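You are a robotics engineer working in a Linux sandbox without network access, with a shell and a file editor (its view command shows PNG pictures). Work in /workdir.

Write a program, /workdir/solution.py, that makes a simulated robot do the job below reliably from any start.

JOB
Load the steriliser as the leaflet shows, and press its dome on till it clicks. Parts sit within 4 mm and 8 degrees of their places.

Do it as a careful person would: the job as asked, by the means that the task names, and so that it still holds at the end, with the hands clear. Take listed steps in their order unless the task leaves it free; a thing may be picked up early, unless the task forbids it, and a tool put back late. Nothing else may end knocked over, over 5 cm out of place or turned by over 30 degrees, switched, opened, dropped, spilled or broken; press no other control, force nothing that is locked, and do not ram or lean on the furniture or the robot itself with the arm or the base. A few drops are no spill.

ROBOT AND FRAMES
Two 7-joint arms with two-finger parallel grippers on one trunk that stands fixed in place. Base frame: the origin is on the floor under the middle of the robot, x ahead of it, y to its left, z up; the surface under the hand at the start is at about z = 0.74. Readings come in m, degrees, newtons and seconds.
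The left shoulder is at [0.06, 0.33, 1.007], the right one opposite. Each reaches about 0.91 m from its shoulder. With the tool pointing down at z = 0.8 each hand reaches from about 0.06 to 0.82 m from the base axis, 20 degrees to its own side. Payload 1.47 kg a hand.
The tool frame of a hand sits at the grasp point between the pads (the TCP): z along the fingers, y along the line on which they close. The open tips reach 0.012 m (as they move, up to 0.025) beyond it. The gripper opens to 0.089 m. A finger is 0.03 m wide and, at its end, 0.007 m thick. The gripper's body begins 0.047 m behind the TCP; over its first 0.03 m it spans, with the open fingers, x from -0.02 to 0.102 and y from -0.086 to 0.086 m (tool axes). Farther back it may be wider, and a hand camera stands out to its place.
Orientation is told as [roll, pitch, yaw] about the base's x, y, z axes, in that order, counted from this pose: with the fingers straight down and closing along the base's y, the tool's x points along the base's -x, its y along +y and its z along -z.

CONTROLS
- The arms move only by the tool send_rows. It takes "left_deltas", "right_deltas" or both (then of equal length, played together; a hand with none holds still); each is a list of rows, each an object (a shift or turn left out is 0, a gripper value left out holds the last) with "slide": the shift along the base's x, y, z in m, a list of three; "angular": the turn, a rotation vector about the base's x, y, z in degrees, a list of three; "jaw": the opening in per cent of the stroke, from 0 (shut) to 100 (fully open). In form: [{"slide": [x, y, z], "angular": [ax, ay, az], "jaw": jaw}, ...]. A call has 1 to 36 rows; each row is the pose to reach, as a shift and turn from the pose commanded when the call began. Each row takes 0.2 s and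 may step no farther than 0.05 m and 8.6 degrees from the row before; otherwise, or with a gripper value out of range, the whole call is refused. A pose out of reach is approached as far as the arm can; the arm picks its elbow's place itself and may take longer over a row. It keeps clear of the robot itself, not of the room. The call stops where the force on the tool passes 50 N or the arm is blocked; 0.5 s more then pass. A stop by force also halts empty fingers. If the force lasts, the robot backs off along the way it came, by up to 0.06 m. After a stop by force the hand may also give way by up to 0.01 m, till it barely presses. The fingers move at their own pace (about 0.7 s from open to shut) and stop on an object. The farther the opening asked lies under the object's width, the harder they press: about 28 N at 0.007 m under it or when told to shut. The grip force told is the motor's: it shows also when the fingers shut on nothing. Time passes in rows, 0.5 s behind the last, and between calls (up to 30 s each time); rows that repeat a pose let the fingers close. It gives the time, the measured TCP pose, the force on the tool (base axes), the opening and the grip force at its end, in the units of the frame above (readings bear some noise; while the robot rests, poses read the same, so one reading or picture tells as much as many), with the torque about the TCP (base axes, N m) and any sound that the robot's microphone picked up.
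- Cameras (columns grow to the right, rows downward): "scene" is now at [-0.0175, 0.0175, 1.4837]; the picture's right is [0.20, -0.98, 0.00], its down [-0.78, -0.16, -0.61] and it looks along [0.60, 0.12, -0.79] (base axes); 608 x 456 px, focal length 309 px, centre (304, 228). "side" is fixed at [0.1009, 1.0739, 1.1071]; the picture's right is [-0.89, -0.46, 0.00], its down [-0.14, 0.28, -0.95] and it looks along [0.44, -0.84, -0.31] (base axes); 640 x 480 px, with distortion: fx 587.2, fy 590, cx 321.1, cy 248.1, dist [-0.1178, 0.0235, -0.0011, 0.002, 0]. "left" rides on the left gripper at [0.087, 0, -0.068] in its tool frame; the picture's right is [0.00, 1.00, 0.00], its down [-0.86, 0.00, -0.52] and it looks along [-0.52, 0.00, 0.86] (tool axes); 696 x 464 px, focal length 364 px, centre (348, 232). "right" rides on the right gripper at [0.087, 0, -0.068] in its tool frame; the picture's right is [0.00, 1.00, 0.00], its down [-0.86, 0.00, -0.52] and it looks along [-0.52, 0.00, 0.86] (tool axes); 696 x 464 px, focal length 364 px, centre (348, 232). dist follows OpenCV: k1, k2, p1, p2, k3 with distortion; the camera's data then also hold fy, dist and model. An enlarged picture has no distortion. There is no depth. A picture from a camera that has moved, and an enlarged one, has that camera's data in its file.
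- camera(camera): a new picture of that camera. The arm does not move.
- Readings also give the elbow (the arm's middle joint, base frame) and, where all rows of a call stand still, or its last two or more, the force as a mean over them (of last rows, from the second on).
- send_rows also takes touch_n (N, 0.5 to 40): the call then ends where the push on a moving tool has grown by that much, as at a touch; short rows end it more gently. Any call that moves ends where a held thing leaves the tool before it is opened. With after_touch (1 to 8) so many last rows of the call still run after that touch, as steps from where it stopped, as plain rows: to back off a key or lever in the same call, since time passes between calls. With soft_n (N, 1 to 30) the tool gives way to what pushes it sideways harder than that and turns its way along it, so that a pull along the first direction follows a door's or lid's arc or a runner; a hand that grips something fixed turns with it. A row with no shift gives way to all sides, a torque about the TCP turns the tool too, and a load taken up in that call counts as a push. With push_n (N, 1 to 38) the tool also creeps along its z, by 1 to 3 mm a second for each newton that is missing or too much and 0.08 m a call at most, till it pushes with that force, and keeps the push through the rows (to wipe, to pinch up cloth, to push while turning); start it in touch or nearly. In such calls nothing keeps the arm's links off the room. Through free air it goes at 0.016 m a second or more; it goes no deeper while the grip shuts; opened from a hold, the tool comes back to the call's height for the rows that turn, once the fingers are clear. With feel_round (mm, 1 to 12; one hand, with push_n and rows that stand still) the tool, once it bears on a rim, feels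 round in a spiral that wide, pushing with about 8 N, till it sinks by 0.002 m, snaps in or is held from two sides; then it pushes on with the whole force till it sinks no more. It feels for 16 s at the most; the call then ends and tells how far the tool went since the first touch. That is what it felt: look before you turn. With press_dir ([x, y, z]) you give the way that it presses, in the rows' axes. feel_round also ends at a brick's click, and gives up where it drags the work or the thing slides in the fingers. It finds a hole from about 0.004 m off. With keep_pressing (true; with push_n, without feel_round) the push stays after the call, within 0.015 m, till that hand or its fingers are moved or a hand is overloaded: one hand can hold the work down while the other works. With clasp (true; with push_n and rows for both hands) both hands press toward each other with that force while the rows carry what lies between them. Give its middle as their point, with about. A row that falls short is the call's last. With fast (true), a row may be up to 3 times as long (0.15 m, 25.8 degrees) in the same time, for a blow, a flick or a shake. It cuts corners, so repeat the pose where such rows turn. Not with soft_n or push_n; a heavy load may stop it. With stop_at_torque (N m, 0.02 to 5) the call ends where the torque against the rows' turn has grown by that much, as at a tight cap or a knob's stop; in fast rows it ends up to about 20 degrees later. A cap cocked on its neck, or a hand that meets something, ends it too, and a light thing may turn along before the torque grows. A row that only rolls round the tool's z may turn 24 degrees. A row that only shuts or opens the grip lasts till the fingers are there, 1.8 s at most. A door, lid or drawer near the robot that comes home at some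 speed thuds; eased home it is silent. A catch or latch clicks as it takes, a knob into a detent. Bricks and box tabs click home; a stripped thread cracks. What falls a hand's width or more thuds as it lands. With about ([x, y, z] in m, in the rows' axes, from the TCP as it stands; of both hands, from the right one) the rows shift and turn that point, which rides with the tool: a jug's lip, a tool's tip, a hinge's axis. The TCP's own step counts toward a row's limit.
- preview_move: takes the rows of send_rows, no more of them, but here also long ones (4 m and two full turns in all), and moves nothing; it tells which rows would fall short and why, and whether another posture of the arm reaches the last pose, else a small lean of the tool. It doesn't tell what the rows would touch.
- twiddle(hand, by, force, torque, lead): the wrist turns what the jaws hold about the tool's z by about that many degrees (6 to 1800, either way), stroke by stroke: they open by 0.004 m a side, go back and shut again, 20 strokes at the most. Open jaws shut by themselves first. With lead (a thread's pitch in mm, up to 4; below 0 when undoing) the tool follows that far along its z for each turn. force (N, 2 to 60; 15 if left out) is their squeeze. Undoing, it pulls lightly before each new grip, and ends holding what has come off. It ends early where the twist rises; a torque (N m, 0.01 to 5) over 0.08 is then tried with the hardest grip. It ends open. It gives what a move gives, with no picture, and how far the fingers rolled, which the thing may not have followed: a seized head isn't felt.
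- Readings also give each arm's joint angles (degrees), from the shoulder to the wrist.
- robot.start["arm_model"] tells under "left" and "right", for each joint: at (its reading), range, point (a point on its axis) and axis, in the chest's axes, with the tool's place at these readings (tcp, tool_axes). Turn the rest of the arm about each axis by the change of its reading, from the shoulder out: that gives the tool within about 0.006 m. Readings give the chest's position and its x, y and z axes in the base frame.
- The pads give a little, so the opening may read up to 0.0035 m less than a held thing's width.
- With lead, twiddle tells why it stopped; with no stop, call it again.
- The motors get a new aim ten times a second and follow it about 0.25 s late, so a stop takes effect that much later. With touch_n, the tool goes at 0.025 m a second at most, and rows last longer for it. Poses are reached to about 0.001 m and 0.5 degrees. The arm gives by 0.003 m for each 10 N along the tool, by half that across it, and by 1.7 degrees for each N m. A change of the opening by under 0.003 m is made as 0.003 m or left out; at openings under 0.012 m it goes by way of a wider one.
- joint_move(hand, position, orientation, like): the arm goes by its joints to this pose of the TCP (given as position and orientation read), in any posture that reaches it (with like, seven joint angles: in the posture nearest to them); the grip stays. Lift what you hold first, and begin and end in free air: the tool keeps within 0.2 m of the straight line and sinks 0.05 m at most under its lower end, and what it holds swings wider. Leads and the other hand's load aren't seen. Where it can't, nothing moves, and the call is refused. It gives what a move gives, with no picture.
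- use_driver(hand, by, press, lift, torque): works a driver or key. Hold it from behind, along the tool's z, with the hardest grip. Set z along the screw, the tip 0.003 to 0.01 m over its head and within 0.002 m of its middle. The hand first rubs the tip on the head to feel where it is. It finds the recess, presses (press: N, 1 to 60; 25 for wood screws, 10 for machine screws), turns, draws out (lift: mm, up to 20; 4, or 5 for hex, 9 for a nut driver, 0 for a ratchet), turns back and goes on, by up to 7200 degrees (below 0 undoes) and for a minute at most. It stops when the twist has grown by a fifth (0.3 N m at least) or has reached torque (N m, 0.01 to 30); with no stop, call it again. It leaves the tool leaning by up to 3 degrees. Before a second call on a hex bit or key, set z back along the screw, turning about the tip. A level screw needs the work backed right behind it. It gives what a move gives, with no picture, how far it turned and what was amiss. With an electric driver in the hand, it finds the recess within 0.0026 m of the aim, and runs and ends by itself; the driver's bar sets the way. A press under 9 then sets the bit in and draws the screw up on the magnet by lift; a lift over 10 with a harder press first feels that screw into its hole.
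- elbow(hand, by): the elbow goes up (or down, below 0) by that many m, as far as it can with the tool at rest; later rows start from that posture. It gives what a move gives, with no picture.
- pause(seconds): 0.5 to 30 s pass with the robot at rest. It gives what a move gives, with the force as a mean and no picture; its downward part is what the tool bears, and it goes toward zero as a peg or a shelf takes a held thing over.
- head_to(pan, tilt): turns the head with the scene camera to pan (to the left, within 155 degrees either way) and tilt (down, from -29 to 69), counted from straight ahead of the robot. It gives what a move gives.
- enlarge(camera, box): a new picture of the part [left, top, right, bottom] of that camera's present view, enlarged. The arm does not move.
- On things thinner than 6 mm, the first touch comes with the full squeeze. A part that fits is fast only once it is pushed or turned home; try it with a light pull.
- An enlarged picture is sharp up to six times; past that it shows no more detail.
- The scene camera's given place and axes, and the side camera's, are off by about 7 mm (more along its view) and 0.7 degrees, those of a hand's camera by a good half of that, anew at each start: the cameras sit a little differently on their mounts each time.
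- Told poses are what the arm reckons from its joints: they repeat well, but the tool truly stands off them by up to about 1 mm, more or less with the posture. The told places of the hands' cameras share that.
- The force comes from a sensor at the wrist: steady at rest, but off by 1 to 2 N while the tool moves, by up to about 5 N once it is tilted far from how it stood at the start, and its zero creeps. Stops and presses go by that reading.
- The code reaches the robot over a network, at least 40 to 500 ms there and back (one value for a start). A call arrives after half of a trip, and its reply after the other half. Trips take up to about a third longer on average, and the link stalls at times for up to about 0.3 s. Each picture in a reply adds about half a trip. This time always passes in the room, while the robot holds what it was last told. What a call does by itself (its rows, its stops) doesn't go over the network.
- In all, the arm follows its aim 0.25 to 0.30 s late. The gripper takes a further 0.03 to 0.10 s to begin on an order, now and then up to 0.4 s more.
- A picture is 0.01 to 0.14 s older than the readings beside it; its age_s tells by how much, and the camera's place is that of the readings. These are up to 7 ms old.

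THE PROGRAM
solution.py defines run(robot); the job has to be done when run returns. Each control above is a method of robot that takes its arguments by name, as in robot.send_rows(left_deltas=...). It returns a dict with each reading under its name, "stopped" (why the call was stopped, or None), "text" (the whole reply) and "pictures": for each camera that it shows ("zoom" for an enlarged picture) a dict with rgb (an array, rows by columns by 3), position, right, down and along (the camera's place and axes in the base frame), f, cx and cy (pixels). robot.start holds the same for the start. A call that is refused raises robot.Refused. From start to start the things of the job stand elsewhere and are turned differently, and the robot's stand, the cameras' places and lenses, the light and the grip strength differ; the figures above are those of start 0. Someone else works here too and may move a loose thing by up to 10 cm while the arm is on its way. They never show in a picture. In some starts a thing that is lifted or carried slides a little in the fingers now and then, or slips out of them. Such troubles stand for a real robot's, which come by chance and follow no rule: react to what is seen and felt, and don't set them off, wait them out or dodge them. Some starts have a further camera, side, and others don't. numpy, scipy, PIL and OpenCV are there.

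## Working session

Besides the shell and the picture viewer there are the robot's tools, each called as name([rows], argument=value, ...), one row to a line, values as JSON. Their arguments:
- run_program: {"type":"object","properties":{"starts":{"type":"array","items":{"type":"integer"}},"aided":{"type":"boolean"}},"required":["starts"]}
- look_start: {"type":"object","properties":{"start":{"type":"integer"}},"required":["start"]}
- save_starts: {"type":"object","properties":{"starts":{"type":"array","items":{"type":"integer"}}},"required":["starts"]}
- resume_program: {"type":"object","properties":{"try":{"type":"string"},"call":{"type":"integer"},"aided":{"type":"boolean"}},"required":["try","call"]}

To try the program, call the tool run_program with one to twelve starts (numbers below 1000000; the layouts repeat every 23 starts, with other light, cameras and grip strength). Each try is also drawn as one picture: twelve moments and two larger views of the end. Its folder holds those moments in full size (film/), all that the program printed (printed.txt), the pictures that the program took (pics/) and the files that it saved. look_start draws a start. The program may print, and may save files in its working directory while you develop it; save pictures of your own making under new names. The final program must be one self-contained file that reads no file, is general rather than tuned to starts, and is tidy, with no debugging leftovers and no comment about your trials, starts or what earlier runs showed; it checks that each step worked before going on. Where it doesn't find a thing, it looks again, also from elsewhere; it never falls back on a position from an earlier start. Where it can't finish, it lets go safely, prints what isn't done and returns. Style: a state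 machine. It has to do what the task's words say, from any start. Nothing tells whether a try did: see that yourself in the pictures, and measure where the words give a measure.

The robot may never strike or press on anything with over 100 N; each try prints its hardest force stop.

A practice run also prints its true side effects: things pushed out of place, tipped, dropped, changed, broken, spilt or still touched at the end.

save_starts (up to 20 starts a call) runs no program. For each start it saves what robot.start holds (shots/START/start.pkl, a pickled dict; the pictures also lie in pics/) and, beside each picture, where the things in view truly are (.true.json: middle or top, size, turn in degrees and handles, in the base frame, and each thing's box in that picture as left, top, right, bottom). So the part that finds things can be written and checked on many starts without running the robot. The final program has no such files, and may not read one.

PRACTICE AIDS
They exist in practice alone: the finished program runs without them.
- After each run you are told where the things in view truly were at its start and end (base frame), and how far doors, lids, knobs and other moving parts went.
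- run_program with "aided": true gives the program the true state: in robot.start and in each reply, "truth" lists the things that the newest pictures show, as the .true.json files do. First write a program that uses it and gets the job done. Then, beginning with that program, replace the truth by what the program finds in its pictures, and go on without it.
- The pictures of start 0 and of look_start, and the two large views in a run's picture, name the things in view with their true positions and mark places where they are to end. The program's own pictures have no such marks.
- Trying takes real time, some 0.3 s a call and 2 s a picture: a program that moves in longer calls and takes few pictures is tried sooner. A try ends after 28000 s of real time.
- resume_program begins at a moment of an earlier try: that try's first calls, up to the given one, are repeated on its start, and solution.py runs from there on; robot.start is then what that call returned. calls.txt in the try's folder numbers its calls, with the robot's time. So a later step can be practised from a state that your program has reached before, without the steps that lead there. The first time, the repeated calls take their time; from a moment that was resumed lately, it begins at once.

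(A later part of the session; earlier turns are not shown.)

run_program(starts=[211,212,216,218,220,221,222,223,224,225,226,227], aided=true)

```text
start 211: the program ran to its end; ended at 1136 s after 669 calls; force stops 0; side effects: none; picture: runs/035_start211/film.png
truly, at the start (base frame, m): steriliser base middle [0.76, 0.191, 0.761], turned 87.0 degrees; peg rack middle [0.807, 0.545, 0.779], turned 176.0 degrees; upturned bottle middle [0.515, 0.351, 0.796], turned 87.0 degrees; bottle collar middle [0.552, 0.136, 0.75], turned -9.0 degrees; latex teat middle [0.603, -0.265, 0.759], turned 113.0 degrees; upturned bottle middle [0.652, 0.64, 0.796], turned 172.0 degrees; bottle collar middle [0.538, -0.055, 0.75], turned -72.0 degrees; latex teat middle [0.65, -0.168, 0.759], turned 99.0 degrees; upturned bottle middle [0.675, 0.386, 0.764], turned -84.0 degrees; bottle collar middle [0.669, -0.002, 0.75], turned -166.0 degrees; latex teat middle [0.637, -0.07, 0.759], turned 101.0 degrees; soother middle [0.552, 0.494, 0.772], turned -81.0 degrees; soother middle [0.62, 0.481, 0.759], turned -92.0 degrees; steriliser dome middle [0.871, -0.079, 0.819], turned -82.0 degrees; draining board middle [0.575, 0.4, 0.76], turned -90.0 degrees
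truly, at the end (base frame, m): steriliser base middle [0.763, 0.193, 0.761], turned 87.0 degrees; peg rack middle [0.763, 0.193, 0.797], turned 131.0 degrees; upturned bottle middle [0.515, 0.351, 0.796], turned 87.0 degrees; bottle collar middle [0.692, 0.198, 0.772], turned -114.0 degrees; latex teat middle [0.692, 0.198, 0.801], turned -143.0 degrees; upturned bottle middle [0.652, 0.64, 0.796], turned 172.0 degrees; bottle collar middle [0.758, 0.124, 0.772], turned 10.0 degrees; latex teat middle [0.758, 0.124, 0.801], turned 9.0 degrees; upturned bottle middle [0.675, 0.386, 0.764], turned -84.0 degrees; bottle collar middle [0.814, 0.238, 0.772], turned -113.0 degrees; latex teat middle [0.815, 0.239, 0.801], turned 95.0 degrees; soother middle [0.832, 0.188, 0.788], turned -1.0 degrees; soother middle [0.768, 0.263, 0.788], turned 133.0 degrees; steriliser dome middle [0.871, -0.079, 0.819], turned -82.0 degrees; draining board middle [0.575, 0.4, 0.76], turned -90.0 degrees

start 212: the program ran to its end; ended at 1001 s after 611 calls; force stops 0; side effects: none; picture: runs/035_start212/film.png
truly, at the start (base frame, m): steriliser base middle [0.679, 0.174, 0.761], turned -96.0 degrees; peg rack middle [0.702, 0.575, 0.779], turned -84.0 degrees; upturned bottle middle [0.498, 0.527, 0.806], turned -93.0 degrees; bottle collar middle [0.501, 0.117, 0.75], turned -84.0 degrees; latex teat middle [0.453, -0.25, 0.759], turned 83.0 degrees; upturned bottle middle [0.41, 0.554, 0.796], turned 2.0 degrees; bottle collar middle [0.45, 0.05, 0.75], turned -89.0 degrees; latex teat middle [0.461, -0.159, 0.759], turned 114.0 degrees; upturned bottle middle [0.647, 0.389, 0.796], turned 26.0 degrees; bottle collar middle [0.559, -0.148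, 0.75], turned -87.0 degrees; latex teat middle [0.547, -0.025, 0.759], turned 162.0 degrees; soother middle [0.482, 0.635, 0.763], turned -7.0 degrees; soother middle [0.421, 0.221, 0.763], turned -38.0 degrees; steriliser dome middle [0.741, -0.145, 0.819], turned 109.0 degrees; draining board middle [0.491, 0.367, 0.76], turned -93.0 degrees
truly, at the end (base frame, m): steriliser base middle [0.679, 0.174, 0.761], turned -96.0 degrees; peg rack middle [0.679, 0.176, 0.797], turned -117.0 degrees; upturned bottle middle [0.498, 0.527, 0.806], turned -93.0 degrees; bottle collar middle [0.699, 0.11, 0.772], turned 174.0 degrees; latex teat middle [0.699, 0.11, 0.801], turned 120.0 degrees; upturned bottle middle [0.41, 0.554, 0.796], turned 2.0 degrees; bottle collar middle [0.617, 0.209, 0.772], turned -116.0 degrees; latex teat middle [0.617, 0.209, 0.801], turned 4.0 degrees; upturned bottle middle [0.647, 0.389, 0.796], turned 26.0 degrees; bottle collar middle [0.746, 0.197, 0.772], turned -36.0 degrees; latex teat middle [0.746, 0.197, 0.801], turned -170.0 degrees; soother middle [0.658, 0.243, 0.788], turned 144.0 degrees; soother middle [0.611, 0.155, 0.788], turned 51.0 degrees; steriliser dome middle [0.741, -0.145, 0.819], turned 109.0 degrees; draining board middle [0.491, 0.367, 0.76], turned -93.0 degrees

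start 216: the program ran to its end; ended at 1170 s after 766 calls; force stops 0; side effects: none; picture: runs/035_start216/film.png
truly, at the start (base frame, m): steriliser base middle [0.634, 0.114, 0.761], turned -102.0 degrees; peg rack middle [0.655, 0.409, 0.779], turned -10.0 degrees; upturned bottle middle [0.478, 0.419, 0.796], turned -59.0 degrees; bottle collar middle [0.412, 0.041, 0.75], turned -26.0 degrees; latex teat middle [0.409, -0.188, 0.759], turned -127.0 degrees; upturned bottle middle [0.476, 0.498, 0.796], turned -170.0 degrees; bottle collar middle [0.466, -0.402, 0.75], turned 103.0 degrees; latex teat middle [0.455, -0.325, 0.759], turned -103.0 degrees; upturned bottle middle [0.503, 0.343, 0.765], turned -81.0 degrees; bottle collar middle [0.38, -0.081, 0.75], turned -117.0 degrees; latex teat middle [0.401, -0.405, 0.759], turned -151.0 degrees; soother middle [0.347, 0.153, 0.763], turned 69.0 degrees; soother middle [0.346, 0.359, 0.763], turned 143.0 degrees; steriliser dome middle [0.641, -0.195, 0.819], turned 19.0 degrees; draining board middle [0.389, 0.323, 0.76], turned -89.0 degrees
truly, at the end (base frame, m): steriliser base middle [0.635, 0.113, 0.761], turned -102.0 degrees; peg rack middle [0.636, 0.112, 0.797], turned -50.0 degrees; upturned bottle middle [0.478, 0.419, 0.796], turned -59.0 degrees; bottle collar middle [0.642, 0.183, 0.772], turned -73.0 degrees; latex teat middle [0.706, 0.107, 0.801], turned -102.0 degrees; upturned bottle middle [0.476, 0.498, 0.796], turned -170.0 degrees; bottle collar middle [0.581, 0.067, 0.772], turned 24.0 degrees; latex teat middle [0.584, 0.067, 0.801], turned 147.0 degrees; upturned bottle middle [0.503, 0.343, 0.765], turned -81.0 degrees; bottle collar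 middle [0.706, 0.108, 0.772], turned -91.0 degrees; latex teat middle [0.643, 0.182, 0.801], turned -153.0 degrees; soother middle [0.566, 0.118, 0.788], turned -33.0 degrees; soother middle [0.63, 0.041, 0.788], turned 114.0 degrees; steriliser dome middle [0.641, -0.195, 0.819], turned 19.0 degrees; draining board middle [0.389, 0.323, 0.76], turned -89.0 degrees

start 218: the program ran to its end; ended at 1360 s after 726 calls; force stops 0; side effects: none; picture: runs/035_start218/film.png
truly, at the start (base frame, m): steriliser base middle [0.718, 0.216, 0.761], turned -103.0 degrees; peg rack middle [0.747, 0.517, 0.779], turned -96.0 degrees; upturned bottle middle [0.596, 0.628, 0.765], turned 124.0 degrees; bottle collar middle [0.552, 0.001, 0.75], turned -33.0 degrees; latex teat middle [0.499, -0.34, 0.759], turned 44.0 degrees; upturned bottle middle [0.584, 0.417, 0.796], turned -63.0 degrees; bottle collar middle [0.562, -0.083, 0.75], turned -76.0 degrees; latex teat middle [0.644, -0.284, 0.759], turned -31.0 degrees; upturned bottle middle [0.459, 0.332, 0.796], turned 75.0 degrees; bottle collar middle [0.557, -0.237, 0.75], turned 50.0 degrees; latex teat middle [0.478, 0.026, 0.759], turned -56.0 degrees; soother middle [0.531, 0.308, 0.772], turned -11.0 degrees; soother middle [0.451, 0.23, 0.763], turned 90.0 degrees; steriliser dome middle [0.737, -0.073, 0.819], turned 90.0 degrees; draining board middle [0.525, 0.35, 0.76], turned -90.0 degrees
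truly, at the end (base frame, m): steriliser base middle [0.718, 0.216, 0.761], turned -103.0 degrees; peg rack middle [0.718, 0.214, 0.797], turned -102.0 degrees; upturned bottle middle [0.596, 0.628, 0.765], turned 124.0 degrees; bottle collar middle [0.755, 0.154, 0.772], turned -60.0 degrees; latex teat middle [0.755, 0.154, 0.801], turned -138.0 degrees; upturned bottle middle [0.584, 0.417, 0.796], turned -63.0 degrees; bottle collar middle [0.778, 0.251, 0.772], turned 21.0 degrees; latex teat middle [0.649, 0.228, 0.801], turned -160.0 degrees; upturned bottle middle [0.459, 0.332, 0.796], turned 75.0 degrees; bottle collar middle [0.649, 0.227, 0.772], turned -60.0 degrees; latex teat middle [0.776, 0.251, 0.801], turned -92.0 degrees; soother middle [0.659, 0.176, 0.788], turned 32.0 degrees; soother middle [0.68, 0.272, 0.788], turned 90.0 degrees; steriliser dome middle [0.737, -0.073, 0.819], turned 90.0 degrees; draining board middle [0.525, 0.35, 0.76], turned -90.0 degrees

start 220: the program ran to its end; ended at 1882 s after 1102 calls; force stops 0; side effects: st ring1 is still touched; picture: runs/035_start220/film.png
truly, at the start (base frame, m): steriliser base middle [0.699, 0.109, 0.761], turned -97.0 degrees; peg rack middle [0.739, 0.536, 0.779], turned 147.0 degrees; upturned bottle middle [0.478, 0.551, 0.796], turned 18.0 degrees; bottle collar middle [0.51, -0.002, 0.75], turned -79.0 degrees; latex teat middle [0.492, -0.172, 0.759], turned -51.0 degrees; upturned bottle middle [0.475, 0.295, 0.806], turned -174.0 degrees; bottle collar middle [0.445, -0.073, 0.75], turned -160.0 degrees; latex teat middle [0.481, -0.306, 0.759], turned -149.0 degrees; upturned bottle middle [0.582, 0.333, 0.796], turned -119.0 degrees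; bottle collar middle [0.603, -0.353, 0.75], turned -82.0 degrees; latex teat middle [0.405, -0.217, 0.759], turned -178.0 degrees; soother middle [0.4, 0.362, 0.763], turned 175.0 degrees; soother middle [0.478, 0.083, 0.754], turned 29.0 degrees; steriliser dome middle [0.676, -0.15, 0.819], turned -89.0 degrees; draining board middle [0.475, 0.3, 0.76], turned -90.0 degrees
truly, at the end (base frame, m): steriliser base middle [0.69, 0.158, 0.761], turned -110.0 degrees; peg rack middle [0.69, 0.16, 0.797], turned 67.0 degrees; upturned bottle middle [0.478, 0.551, 0.796], turned 18.0 degrees; bottle collar middle [0.753, 0.129, 0.773], turned -79.0 degrees; latex teat middle [0.754, 0.131, 0.802], turned -46.0 degrees; upturned bottle middle [0.475, 0.295, 0.806], turned -174.0 degrees; bottle collar middle [0.625, 0.135, 0.778], turned -17.0 degrees; latex teat middle [0.663, 0.224, 0.801], turned -103.0 degrees; upturned bottle middle [0.582, 0.333, 0.796], turned -119.0 degrees; bottle collar middle [0.663, 0.225, 0.772], turned 45.0 degrees; latex teat middle [0.625, 0.135, 0.807], turned 43.0 degrees; soother middle [0.4, 0.362, 0.763], turned 175.0 degrees; soother middle [0.751, 0.158, 0.786], turned 126.0 degrees; steriliser dome middle [0.5, -0.21, 0.819], turned -74.0 degrees; draining board middle [0.475, 0.3, 0.76], turned -90.0 degrees; leaflet middle [0.97, 0.045, 0.873], turned -98.0 degrees

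start 221: the program ran to its end; ended at 986 s after 664 calls; force stops 0; side effects: none; picture: runs/035_start221/film.png
truly, at the start (base frame, m): steriliser base middle [0.669, 0.086, 0.761], turned 86.0 degrees; peg rack middle [0.681, 0.374, 0.779], turned -80.0 degrees; upturned bottle middle [0.444, 0.544, 0.796], turned -134.0 degrees; bottle collar middle [0.483, 0.012, 0.75], turned 81.0 degrees; latex teat middle [0.43, -0.186, 0.759], turned 170.0 degrees; upturned bottle middle [0.367, 0.391, 0.796], turned -166.0 degrees; bottle collar middle [0.384, -0.015, 0.75], turned -73.0 degrees; latex teat middle [0.519, -0.329, 0.759], turned 123.0 degrees; upturned bottle middle [0.427, 0.238, 0.806], turned -176.0 degrees; bottle collar middle [0.396, -0.102, 0.75], turned -106.0 degrees; latex teat middle [0.443, -0.288, 0.759], turned 41.0 degrees; soother middle [0.357, 0.11, 0.763], turned 175.0 degrees; soother middle [0.479, 0.134, 0.772], turned 133.0 degrees; steriliser dome middle [0.632, -0.173, 0.819], turned -90.0 degrees; draining board middle [0.449, 0.275, 0.76], turned -88.0 degrees
truly, at the end (base frame, m): steriliser base middle [0.669, 0.086, 0.761], turned 86.0 degrees; peg rack middle [0.668, 0.085, 0.797], turned -106.0 degrees; upturned bottle middle [0.444, 0.544, 0.796], turned -134.0 degrees; bottle collar middle [0.702, 0.023, 0.772], turned 80.0 degrees; latex teat middle [0.73, 0.119, 0.801], turned -157.0 degrees; upturned bottle middle [0.367, 0.391, 0.796], turned -166.0 degrees; bottle collar middle [0.601, 0.102, 0.772], turned -118.0 degrees; latex teat middle [0.703, 0.023, 0.801], turned 156.0 degrees; upturned bottle middle [0.427, 0.238, 0.806], turned -176.0 degrees; bottle collar middle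 [0.731, 0.119, 0.772], turned -154.0 degrees; latex teat middle [0.601, 0.103, 0.801], turned -76.0 degrees; soother middle [0.635, 0.147, 0.788], turned -147.0 degrees; soother middle [0.607, 0.051, 0.788], turned 59.0 degrees; steriliser dome middle [0.632, -0.173, 0.819], turned -90.0 degrees; draining board middle [0.449, 0.275, 0.76], turned -88.0 degrees

start 222: the program ran to its end; ended at 1442 s after 841 calls; force stops 0; side effects: none; picture: runs/035_start222/film.png
truly, at the start (base frame, m): steriliser base middle [0.669, 0.213, 0.761], turned -88.0 degrees; peg rack middle [0.693, 0.486, 0.779], turned -90.0 degrees; upturned bottle middle [0.51, 0.655, 0.796], turned 3.0 degrees; bottle collar middle [0.452, -0.005, 0.75], turned 113.0 degrees; latex teat middle [0.534, 0.009, 0.759], turned 89.0 degrees; upturned bottle middle [0.383, 0.561, 0.796], turned -27.0 degrees; bottle collar middle [0.431, -0.078, 0.75], turned -27.0 degrees; latex teat middle [0.518, -0.266, 0.759], turned 49.0 degrees; upturned bottle middle [0.564, 0.352, 0.765], turned 87.0 degrees; bottle collar middle [0.54, -0.17, 0.75], turned -88.0 degrees; latex teat middle [0.467, -0.185, 0.759], turned 94.0 degrees; soother middle [0.457, 0.265, 0.764], turned -174.0 degrees; soother middle [0.404, 0.216, 0.763], turned -93.0 degrees; steriliser dome middle [0.712, -0.097, 0.819], turned -11.0 degrees; draining board middle [0.475, 0.4, 0.76], turned -90.0 degrees
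truly, at the end (base frame, m): steriliser base middle [0.669, 0.213, 0.761], turned -88.0 degrees; peg rack middle [0.668, 0.214, 0.797], turned -117.0 degrees; upturned bottle middle [0.51, 0.655, 0.796], turned 3.0 degrees; bottle collar middle [0.692, 0.148, 0.772], turned 117.0 degrees; latex teat middle [0.736, 0.237, 0.801], turned 143.0 degrees; upturned bottle middle [0.383, 0.561, 0.796], turned -27.0 degrees; bottle collar middle [0.737, 0.237, 0.772], turned 75.0 degrees; latex teat middle [0.605, 0.246, 0.801], turned -116.0 degrees; upturned bottle middle [0.566, 0.375, 0.765], turned 85.0 degrees; bottle collar middle [0.604, 0.245, 0.772], turned 34.0 degrees; latex teat middle [0.691, 0.148, 0.801], turned 65.0 degrees; soother middle [0.646, 0.281, 0.788], turned -22.0 degrees; soother middle [0.603, 0.193, 0.788], turned -69.0 degrees; steriliser dome middle [0.712, -0.097, 0.819], turned -11.0 degrees; draining board middle [0.475, 0.4, 0.76], turned -90.0 degrees

start 223: the program ran to its end; ended at 1550 s after 881 calls; force stops 0; side effects: none; picture: runs/035_start223/film.png
truly, at the start (base frame, m): steriliser base middle [0.749, 0.09, 0.761], turned -175.0 degrees; peg rack middle [0.763, 0.41, 0.779], turned -67.0 degrees; upturned bottle middle [0.548, 0.555, 0.796], turned -10.0 degrees; bottle collar middle [0.561, -0.014, 0.75], turned -155.0 degrees; latex teat middle [0.559, -0.25, 0.759], turned 31.0 degrees; upturned bottle middle [0.644, 0.32, 0.764], turned -90.0 degrees; bottle collar middle [0.541, -0.15, 0.75], turned 107.0 degrees; latex teat middle [0.573, -0.356, 0.759], turned -120.0 degrees; upturned bottle middle [0.463, 0.533, 0.796], turned -169.0 degrees; bottle collar middle [0.471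, -0.194, 0.75], turned -166.0 degrees; latex teat middle [0.461, -0.431, 0.759], turned 151.0 degrees; soother middle [0.466, 0.131, 0.763], turned 11.0 degrees; soother middle [0.451, 0.245, 0.763], turned 44.0 degrees; steriliser dome middle [0.764, -0.185, 0.819], turned -82.0 degrees; draining board middle [0.525, 0.3, 0.76], turned -90.0 degrees
truly, at the end (base frame, m): steriliser base middle [0.749, 0.09, 0.761], turned -175.0 degrees; peg rack middle [0.751, 0.09, 0.797], turned -100.0 degrees; upturned bottle middle [0.548, 0.555, 0.796], turned -10.0 degrees; bottle collar middle [0.681, 0.102, 0.772], turned -132.0 degrees; latex teat middle [0.682, 0.102, 0.801], turned -159.0 degrees; upturned bottle middle [0.64, 0.263, 0.765], turned 88.0 degrees; bottle collar middle [0.808, 0.129, 0.772], turned -135.0 degrees; latex teat middle [0.791, 0.032, 0.801], turned 92.0 degrees; upturned bottle middle [0.463, 0.533, 0.796], turned -169.0 degrees; bottle collar middle [0.791, 0.032, 0.772], turned -134.0 degrees; latex teat middle [0.809, 0.13, 0.801], turned 150.0 degrees; soother middle [0.694, 0.049, 0.788], turned 68.0 degrees; soother middle [0.71, 0.147, 0.788], turned -167.0 degrees; steriliser dome middle [0.491, -0.029, 0.819], turned -37.0 degrees; draining board middle [0.525, 0.3, 0.76], turned -90.0 degrees

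start 224: the program ran to its end; ended at 1015 s after 610 calls; force stops 0; side effects: none; picture: runs/035_start224/film.png
truly, at the start (base frame, m): steriliser base middle [0.717, 0.032, 0.761], turned -79.0 degrees; peg rack middle [0.762, 0.337, 0.779], turned 86.0 degrees; upturned bottle middle [0.567, 0.54, 0.796], turned -8.0 degrees; bottle collar middle [0.512, -0.016, 0.75], turned -74.0 degrees; latex teat middle [0.476, -0.25, 0.759], turned -62.0 degrees; upturned bottle middle [0.638, 0.519, 0.796], turned 92.0 degrees; bottle collar middle [0.497, -0.122, 0.75], turned 9.0 degrees; latex teat middle [0.579, -0.165, 0.759], turned -4.0 degrees; upturned bottle middle [0.462, 0.355, 0.796], turned -131.0 degrees; bottle collar middle [0.572, -0.364, 0.75], turned 28.0 degrees; latex teat middle [0.555, -0.462, 0.759], turned -60.0 degrees; soother middle [0.472, 0.169, 0.754], turned 80.0 degrees; soother middle [0.485, 0.093, 0.763], turned 122.0 degrees; steriliser dome middle [0.759, -0.271, 0.819], turned -169.0 degrees; draining board middle [0.525, 0.25, 0.76], turned -90.0 degrees
truly, at the end (base frame, m): steriliser base middle [0.717, 0.032, 0.761], turned -79.0 degrees; peg rack middle [0.718, 0.031, 0.797], turned 54.0 degrees; upturned bottle middle [0.567, 0.54, 0.796], turned -8.0 degrees; bottle collar middle [0.708, 0.101, 0.772], turned -118.0 degrees; latex teat middle [0.708, 0.1, 0.801], turned 65.0 degrees; upturned bottle middle [0.638, 0.519, 0.796], turned 92.0 degrees; bottle collar middle [0.775, -0.01, 0.772], turned -19.0 degrees; latex teat middle [0.776, -0.011, 0.801], turned 32.0 degrees; upturned bottle middle [0.462, 0.355, 0.796], turned -131.0 degrees; bottle collar middle [0.647, 0.02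, 0.772], turned 52.0 degrees; latex teat middle [0.648, 0.02, 0.801], turned 87.0 degrees; soother middle [0.73, -0.037, 0.788], turned -169.0 degrees; soother middle [0.787, 0.043, 0.788], turned 164.0 degrees; steriliser dome middle [0.759, -0.271, 0.819], turned -169.0 degrees

start 225: the program ran to its end; ended at 1066 s after 593 calls; force stops 0; side effects: none; picture: runs/035_start225/film.png
truly, at the start (base frame, m): steriliser base middle [0.589, 0.003, 0.761], turned -90.0 degrees; peg rack middle [0.653, 0.311, 0.779], turned -27.0 degrees; upturned bottle middle [0.348, 0.109, 0.796], turned -125.0 degrees; bottle collar middle [0.351, -0.359, 0.75], turned 126.0 degrees; latex teat middle [0.413, -0.235, 0.759], turned 129.0 degrees; upturned bottle middle [0.402, 0.251, 0.806], turned 118.0 degrees; bottle collar middle [0.492, -0.333, 0.75], turned -178.0 degrees; latex teat middle [0.433, -0.099, 0.759], turned 81.0 degrees; upturned bottle middle [0.449, 0.431, 0.796], turned -69.0 degrees; bottle collar middle [0.57, -0.463, 0.75], turned 12.0 degrees; latex teat middle [0.396, -0.45, 0.759], turned -4.0 degrees; soother middle [0.425, 0.114, 0.776], turned -90.0 degrees; soother middle [0.352, -0.053, 0.763], turned -90.0 degrees; steriliser dome middle [0.671, -0.275, 0.819], turned -104.0 degrees; draining board middle [0.425, 0.2, 0.76], turned -90.0 degrees
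truly, at the end (base frame, m): steriliser base middle [0.589, 0.003, 0.761], turned -90.0 degrees; peg rack middle [0.589, 0.003, 0.797], turned -63.0 degrees; upturned bottle middle [0.348, 0.109, 0.796], turned -125.0 degrees; bottle collar middle [0.526, -0.029, 0.772], turned -175.0 degrees; latex teat middle [0.526, -0.029, 0.801], turned 13.0 degrees; upturned bottle middle [0.402, 0.251, 0.806], turned 118.0 degrees; bottle collar middle [0.61, 0.07, 0.772], turned -46.0 degrees; latex teat middle [0.656, -0.019, 0.801], turned -12.0 degrees; upturned bottle middle [0.449, 0.431, 0.796], turned -69.0 degrees; bottle collar middle [0.657, -0.018, 0.772], turned 64.0 degrees; latex teat middle [0.611, 0.07, 0.801], turned 150.0 degrees; soother middle [0.522, 0.025, 0.788], turned 121.0 degrees; soother middle [0.567, -0.064, 0.788], turned -107.0 degrees; steriliser dome middle [0.671, -0.275, 0.819], turned -104.0 degrees

start 226: the program ran to its end; ended at 1398 s after 775 calls; force stops 0; side effects: none; picture: runs/035_start226/film.png
truly, at the start (base frame, m): steriliser base middle [0.607, 0.04, 0.761], turned -93.0 degrees; peg rack middle [0.595, 0.292, 0.779], turned 93.0 degrees; upturned bottle middle [0.522, 0.471, 0.796], turned -39.0 degrees; bottle collar middle [0.376, -0.026, 0.75], turned 82.0 degrees; latex teat middle [0.456, -0.251, 0.759], turned 126.0 degrees; upturned bottle middle [0.359, 0.172, 0.796], turned -94.0 degrees; bottle collar middle [0.432, -0.095, 0.75], turned -130.0 degrees; latex teat middle [0.382, -0.229, 0.759], turned -45.0 degrees; upturned bottle middle [0.425, 0.246, 0.806], turned -40.0 degrees; bottle collar middle [0.627, -0.389, 0.75], turned 122.0 degrees; latex teat middle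 [0.392, -0.165, 0.759], turned 57.0 degrees; soother middle [0.356, 0.4, 0.763], turned -158.0 degrees; soother middle [0.396, 0.044, 0.763], turned 47.0 degrees; steriliser dome middle [0.611, -0.212, 0.819], turned -90.0 degrees; draining board middle [0.425, 0.25, 0.76], turned -90.0 degrees
truly, at the end (base frame, m): steriliser base middle [0.607, 0.04, 0.761], turned -93.0 degrees; peg rack middle [0.608, 0.041, 0.797], turned 72.0 degrees; upturned bottle middle [0.522, 0.471, 0.796], turned -39.0 degrees; bottle collar middle [0.574, 0.105, 0.772], turned 112.0 degrees; latex teat middle [0.575, 0.104, 0.801], turned 40.0 degrees; upturned bottle middle [0.359, 0.172, 0.796], turned -94.0 degrees; bottle collar middle [0.676, 0.019, 0.772], turned -105.0 degrees; latex teat middle [0.546, 0.009, 0.801], turned 154.0 degrees; upturned bottle middle [0.425, 0.246, 0.806], turned -40.0 degrees; bottle collar middle [0.544, 0.01, 0.772], turned -44.0 degrees; latex teat middle [0.674, 0.02, 0.801], turned 60.0 degrees; soother middle [0.64, -0.022, 0.788], turned 56.0 degrees; soother middle [0.669, 0.072, 0.788], turned 71.0 degrees; steriliser dome middle [0.611, -0.212, 0.819], turned -90.0 degrees; draining board middle [0.425, 0.25, 0.76], turned -90.0 degrees

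start 227: the program ran to its end; ended at 1317 s after 883 calls; force stops 0; side effects: none; picture: runs/035_start227/film.png
truly, at the start (base frame, m): steriliser base middle [0.607, 0.201, 0.761], turned -90.0 degrees; peg rack middle [0.662, 0.551, 0.779], turned -173.0 degrees; upturned bottle middle [0.417, 0.674, 0.796], turned 165.0 degrees; bottle collar middle [0.441, 0.131, 0.75], turned 39.0 degrees; latex teat middle [0.452, -0.086, 0.759], turned -78.0 degrees; upturned bottle middle [0.68, 0.367, 0.796], turned 165.0 degrees; bottle collar middle [0.407, 0.048, 0.75], turned -67.0 degrees; latex teat middle [0.559, -0.258, 0.759], turned -157.0 degrees; upturned bottle middle [0.514, 0.642, 0.765], turned 119.0 degrees; bottle collar middle [0.377, -0.068, 0.75], turned -163.0 degrees; latex teat middle [0.42, -0.174, 0.759], turned 166.0 degrees; soother middle [0.382, 0.34, 0.759], turned -148.0 degrees; soother middle [0.381, 0.246, 0.759], turned 84.0 degrees; steriliser dome middle [0.631, -0.067, 0.819], turned -179.0 degrees; draining board middle [0.425, 0.4, 0.76], turned -90.0 degrees
truly, at the end (base frame, m): steriliser base middle [0.611, 0.201, 0.761], turned -91.0 degrees; peg rack middle [0.612, 0.2, 0.797], turned 148.0 degrees; upturned bottle middle [0.417, 0.674, 0.796], turned 165.0 degrees; bottle collar middle [0.628, 0.132, 0.772], turned -38.0 degrees; latex teat middle [0.649, 0.258, 0.801], turned -20.0 degrees; upturned bottle middle [0.68, 0.367, 0.796], turned 165.0 degrees; bottle collar middle [0.543, 0.185, 0.772], turned -134.0 degrees; latex teat middle [0.544, 0.185, 0.801], turned 7.0 degrees; upturned bottle middle [0.514, 0.642, 0.765], turned 119.0 degrees; bottle collar middle [0.648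, 0.259, 0.772], turned 169.0 degrees; latex teat middle [0.628, 0.133, 0.801], turned 93.0 degrees; soother middle [0.596, 0.269, 0.788], turned 57.0 degrees; soother middle [0.68, 0.215, 0.788], turned -159.0 degrees; steriliser dome middle [0.631, -0.067, 0.819], turned -179.0 degrees; draining board middle [0.425, 0.4, 0.76], turned -90.0 degrees
```

```bash
cd /workdir; python3 tools/line.py 35 | sed 's/!set_down@[0-9]*:DROPPED!/DROP/g; s/ | Not done: bottle, dome, dome not clicked home//' | cut -c1-900
```

```text
211: Mbot R c c c DROP Lcol c180>102 c91' t t !grasp@248:fingers did not close on part! Ltea t DROP Ltea t109*(-22) ASIDE t DROP Ltea t110*(-29) ASIDE Ltea t109>38 t t109>38 t s DROP Lsoo s58>59 s60 s40 ~thud DROP Lsoo s58>72 s58 | END 669 1135.7 cpu 107 real 1360
212: R c c c DROP Lcol c180* ASIDE c178>90 c93' t t ~thud DROP Ltea t DROP Ltea t109*(-21) ASIDE t t109>38' t s !grasp@436:fingers did not close on part! Lsoo s DROP Lsoo s57*(-21) ASIDE s59 s58 ~thud DROP Lsoo s14 | END 611 1001.4 cpu 144 real 1287
216: R c c c' DROP Lcol c t t DROP Ltea t52 !grasp@241:rack comes up with part! Ltea t44>38' t ~thud DROP Ltea t108*(-20) ASIDE Ltea t' t108>38 t !carry@437:stopped (left hand): held thing ! Ltea t109>38 t s ~thud DROP Lsoo s57*'(-29) !grasp@536:rack comes up with part! Lsoo s50*(-27) Lsoo s130*(-20) ASIDE s s130>59 s60' DROP Lsoo s26>72 s58' | END 766 1170.3 cpu 143 real 1429
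218: Mbot R c c !grasp@99:fingers did not close on part! Lcol c c DROP Lcol c180*(-26) ASIDE c180>102 c90' t t DROP Ltea t109*(-21) ASIDE t DROP Ltea t107*(-20) ASIDE t109>38 t t109>38 t s Lbot s DROP Lsoo s129*(-20) ASIDE s s131>59' s59 ~thud DROP Lsoo s | END 726 1359.5 cpu 142 real 1572
220: R c c c' DROP Lcol c t t ~thud DROP Ltea t54*(-21) ASIDE t DROP Ltea t108*(-20) ASIDE t' t108>38' t s58 DROP Lsoo s99*(-23) !grasp@459:rack comes up with part! Lsoo s92*(-24) !grasp@498:rack comes up with part! Lsoo s91*(-24) !grasp@526:rack comes up with part! Lsoo s90*(-25) !grasp@556:rack comes up with part! Lsoo Lrac Ltea Ltea Ltea Lcol Lcol Lcol c180>90 Lcol c180>102 ~thud Lcol c180>90 !grasp@686:fingers met something on way dow! Lcol c180>102 Lcol c180>90' !grasp@741:fingers met something on way dow! Lcol c180>102 c90 Lcol c90 c180>90 c92' Ltea Ltea t UNBLOCK Ltea UNBLOCK t108>38' ASIDE t108>38' t s90*(-27) !grasp@1054:rack comes up with part! Lsoo Lrac Ltea Ltea Ltea Lcol Lcol Lcol c180>90 | WATCHDOG | END 1101 1882.1 cpu 231 real 2222
221: R c c c DROP Lcol c180>102 c89 t t DROP Ltea t>0 t' DROP Ltea t108* ASIDE t' t108>38 t s DROP Lsoo s130*(-21) ASIDE s s131>59 s59' DROP Lsoo s129>59 s57' | END 664 985.6 cpu 125 real 1234
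222: R c c c DROP Lcol c180*(-27) ASIDE Lcol ~thud UNBLOCK Lcol Lbot c159>90' Lcol c180>90 c93>20' c t t DROP Ltea t109*(-20) ASIDE t DROP Ltea t108*(-25) ASIDE Ltea t110>38' t t108>38' t !grasp@552:stopped in row 4 (left hand): he! Ltea t108>38' ASIDE t108>38' t s DROP Lsoo s58 s180>129'(-176) s129>59 s60 ~thud DROP Lsoo s58>72(-23) s58' | END 840 1441.6 cpu 168 real 1635
223: R c c c DROP Lcol c180>102 Lcol c180>90' c93' !carry@230:stopped (right hand): held thing! Lcol c180>90' Lbot c180>90' c92' t !carry@327:stopped in row 4 (left hand): he! Ltea t ~thud !carry@353:stopped (left hand): held thing ! Ltea t t109>38' ASIDE t108>38' t ~thud DROP Ltea t' ~thud DROP Ltea t UNBLOCK Ltea UNBLOCK t108>38' t' s !grasp@667:fingers met something on way dow! Lsoo s DROP Lsoo s59*(-20) ASIDE s58' s180>129'(-177) s129>59' s58' ~thud DROP Lsoo s | END 880 1550.3 cpu 156 real 1679
224: R c c c' DROP Lcol c34 t t DROP Ltea UNBLOCK Ltea t*(-20) ASIDE t ~thud DROP Ltea t t' s58' ~thud DROP Lsoo s129*(-26) ASIDE s' s128>59' s57 DROP Lsoo s130* ASIDE s130>59' s58 | END 610 1015.3 cpu 161 real 1253
225: R c' c' c' DROP Lcol c180>102' c90 t' t DROP Ltea t109*(-20) ASIDE t' DROP Ltea t46' t108>38 t s' DROP Lsoo s130* ASIDE ASIDE s' s131>59' s58 ~thud DROP Lsoo | END 593 1065.4 cpu 149 real 1279
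226: Mcol Mcol R !grasp@57:stopped in row 4 (left hand): he! Lrac R c c c' DROP Lcol c180>102' !grasp@177:fingers met something on way dow! Lcol c180>102 Lcol c180>102' !grasp@209:fingers met something on way dow! Lcol c180>102'(-21) !grasp@232:fingers met something on way dow! Lcol c180>102(-22) !grasp@257:rack comes up with part! Lcol c180*(-22) ASIDE c179>90 c92 t t DROP Ltea t54' DROP Ltea t108*(-22) ASIDE t' t111>38 t s DROP Lsoo s58* ASIDE s s59 DROP Lsoo s103* ASIDE s59' | END 775 1398.1 cpu 195 real 1635
227: R c c c ~thud DROP Lcol c t t DROP Ltea t109*(-21) ASIDE Ltea t' ASIDE t DROP Ltea t108*(-22) ASIDE Ltea Lcol c170*(-20) ASIDE c178>102 c92' Lcol c87' t107>38 Ltea Ldom t !grasp@558:stopped in row 4 (left hand): he! Ltea t t108>38 ASIDE t108>38 ASIDE t108>38 t s40 DROP Lsoo s58 s41 DROP Lsoo s58*(-22) ASIDE !set_down@831:stopped in row 6 (left hand): he! Lsoo s59 | END 882 1317.2 cpu 177 real 1626
```

```bash
cd /workdir && grep -v '^$' runs/035_start220/printed.txt | awk '/#556|#55[7-9]/{c++} c>=1' | grep -v 's0\.[01]' | cut -c1-260 | head -50
```

```text
      #556 send_ l n1 p[0.7404, 0.1727, 0.82] w0.0207 g27.3 F[-0.3, -4.3, 2.6] 
grasp interrupted: the rack comes up with the part
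RECOVER #567 t960
    LOST soother e[0.4 1.9 0.2] T90/90 [0.742 0.161 0.786]
SEARCH #569 t964
    TRUTH#574 base is at [0.691, 0.135, 0.761] T0
    TRUTH#574 rack is at [0.691, 0.137, 0.797] T0
    TRUTH#574 collar is at [0.761, 0.133, 0.773] T3
    TRUTH#574 collar is at [0.642, 0.088, 0.772] T0
    TRUTH#574 teat is at [0.641, 0.088, 0.801] T0
    TRUTH#574 collar is at [0.64, 0.186, 0.772] T0
    TRUTH#574 teat is at [0.641, 0.185, 0.801] T0
    TRUTH#574 soother is at [0.748, 0.159, 0.786] T90
    fit#578 soother e[5.9 10.2 0.8] T88/90 moved[8.8 -2.3 0.6] 17.2deg s0.42
    FOUND ['soother e[0.6 1.5 0.9] T90/90[0.749 0.16  0.787]'] MISSING []
INSPECT #578 t977
    LOST rack e[1.1 0.5 0.4] T0/0 y16.9 [0.692 0.137 0.797]
    LOST teat e[-0.7 20.7 1.9] T5/3 [0.76  0.156 0.804]
    LOST teat e[-0.9 16.4 0.6] T0/0 [0.659 0.076 0.802]
    LOST teat e[-1.4 16.2 0.9] T0/0 [0.631 0.169 0.802]
    
SEARCH #584 t985
    TRUTH#587 teat is at [0.761, 0.135, 0.802] T3
    LOST collar e[-0.9 15.6 -0.0] T0/0 [0.659 0.076 0.772]
    LOST collar e[-1.4 24.4 -0.7] T0/3 [0.76  0.157 0.772]
    LOST collar e[-9.4 -15.0 0.2] T0/0 [0.631 0.171 0.772]
    fit#591 teat e[0.6 7.9 -1.9] T18/3 moved[1.3 -12.8 -3.8] 23.6deg s0.34
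    fit#591 teat e[5.4 4.3 -5.9] T27/3 moved[-1.2 0.1 6.6] 23.1deg s0.27
    fit#591 collar e[0.1 1.7 0.1] T2/0 moved[-2.9 -2.9 7.6] 14.2deg s0.55
    fit#591 collar e[0.5 1.5 0.8] T1/0 moved[3.1 -2.2 4.8] 0.5deg s0.52
    fit#591 collar e[0.5 1.5 0.9] T0/0 moved[0.0 -0.0 0.2] 0.0deg s0.53
    fit#591 collar e[0.1 0.3 -2.6] T169/3 moved[-1.1 5.5 5.8] 15.7deg s0.48
    FOUND ['teat e[0.4 1.5 0.3] T0/0[0.641 0.089 0.801]', 'rack e[-0.0 1.0 0.0] T0/0 y-0.3[0.691 0.138 0.797]', 'teat e[0.1 1.6 0.7] T0/0[0.641 0.187 0.802]', 'teat e[1.0 1.8 0.1] T0/3[0.762 0.137 0.802]', 'collar e[0.0 1.6 -0.7] T180/0[0.642 0.09  0.771]', 'c
MOVE #591 t995 left collar at [0.642 0.09  0.771] T180 -> [0.45  0.02  0.761] T90 RELAY merit -18.2 r21.0 open 55 att [46. -0. 60.] cpu9.6
APPROACH #591 t995
    fit#595 collar e[-0.5 0.8 -0.3] T179/0 moved[-0.5 -0.8 0.5] 0.6deg s0.96/0.95
      #600 send_ l n1 p[0.6299, 0.0778, 0.7917] w0.0425 g27.3 F[0.0, -0.9, -0.2] 
    TRUTH#612 teat is at [0.64, 0.088, 0.868] T0
    held#612 collar e[-0.4 0.8 -0.6] T179/0 moved[-0.1 0.3 -0.6] 0.5deg s0.54 n1
    TRUTH#617 teat is at [0.478, 0.045, 0.759] T0
    held#617 collar e[0.5 -0.2 1.0] T90/91 moved[0.4 -0.1 1.3] 0.3deg s0.65 n1
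      #619 send_ l n22 p[0.4472, 0.0298, 0.783] w0.0425 g27.3 F[0.0, -0.6, -0.1] TOUCH M[0.08, -0.03, 0.0]
    TRUTH#623 collar is at [0.447, 0.034, 0.751] T176
    TRUTH#623 teat is at [0.479, 0.046, 0.759] T0
    LOST collar e[3.0 -24.0 10.0] T90/176 [0.45  0.01  0.761]
SEARCH #623 t1055
    fit#630 collar e[0.8 1.0 0.2] T179/0 moved[0.1 -0.2 0.0] 0.8deg s0.49/0.33
    FOUND ['collar e[0.7 1.3 -0.4] T180/176[0.448 0.035 0.751]'] MISSING []
MOVE #630 t1065 left collar at [0.641 0.187 0.772] T180 -> [ 0.547 -0.003  0.764] T102 RELAY merit -15.7 r21.0 open 55 att [139.  -0. -40.] cpu2.4
APPROACH #630 t1065
```

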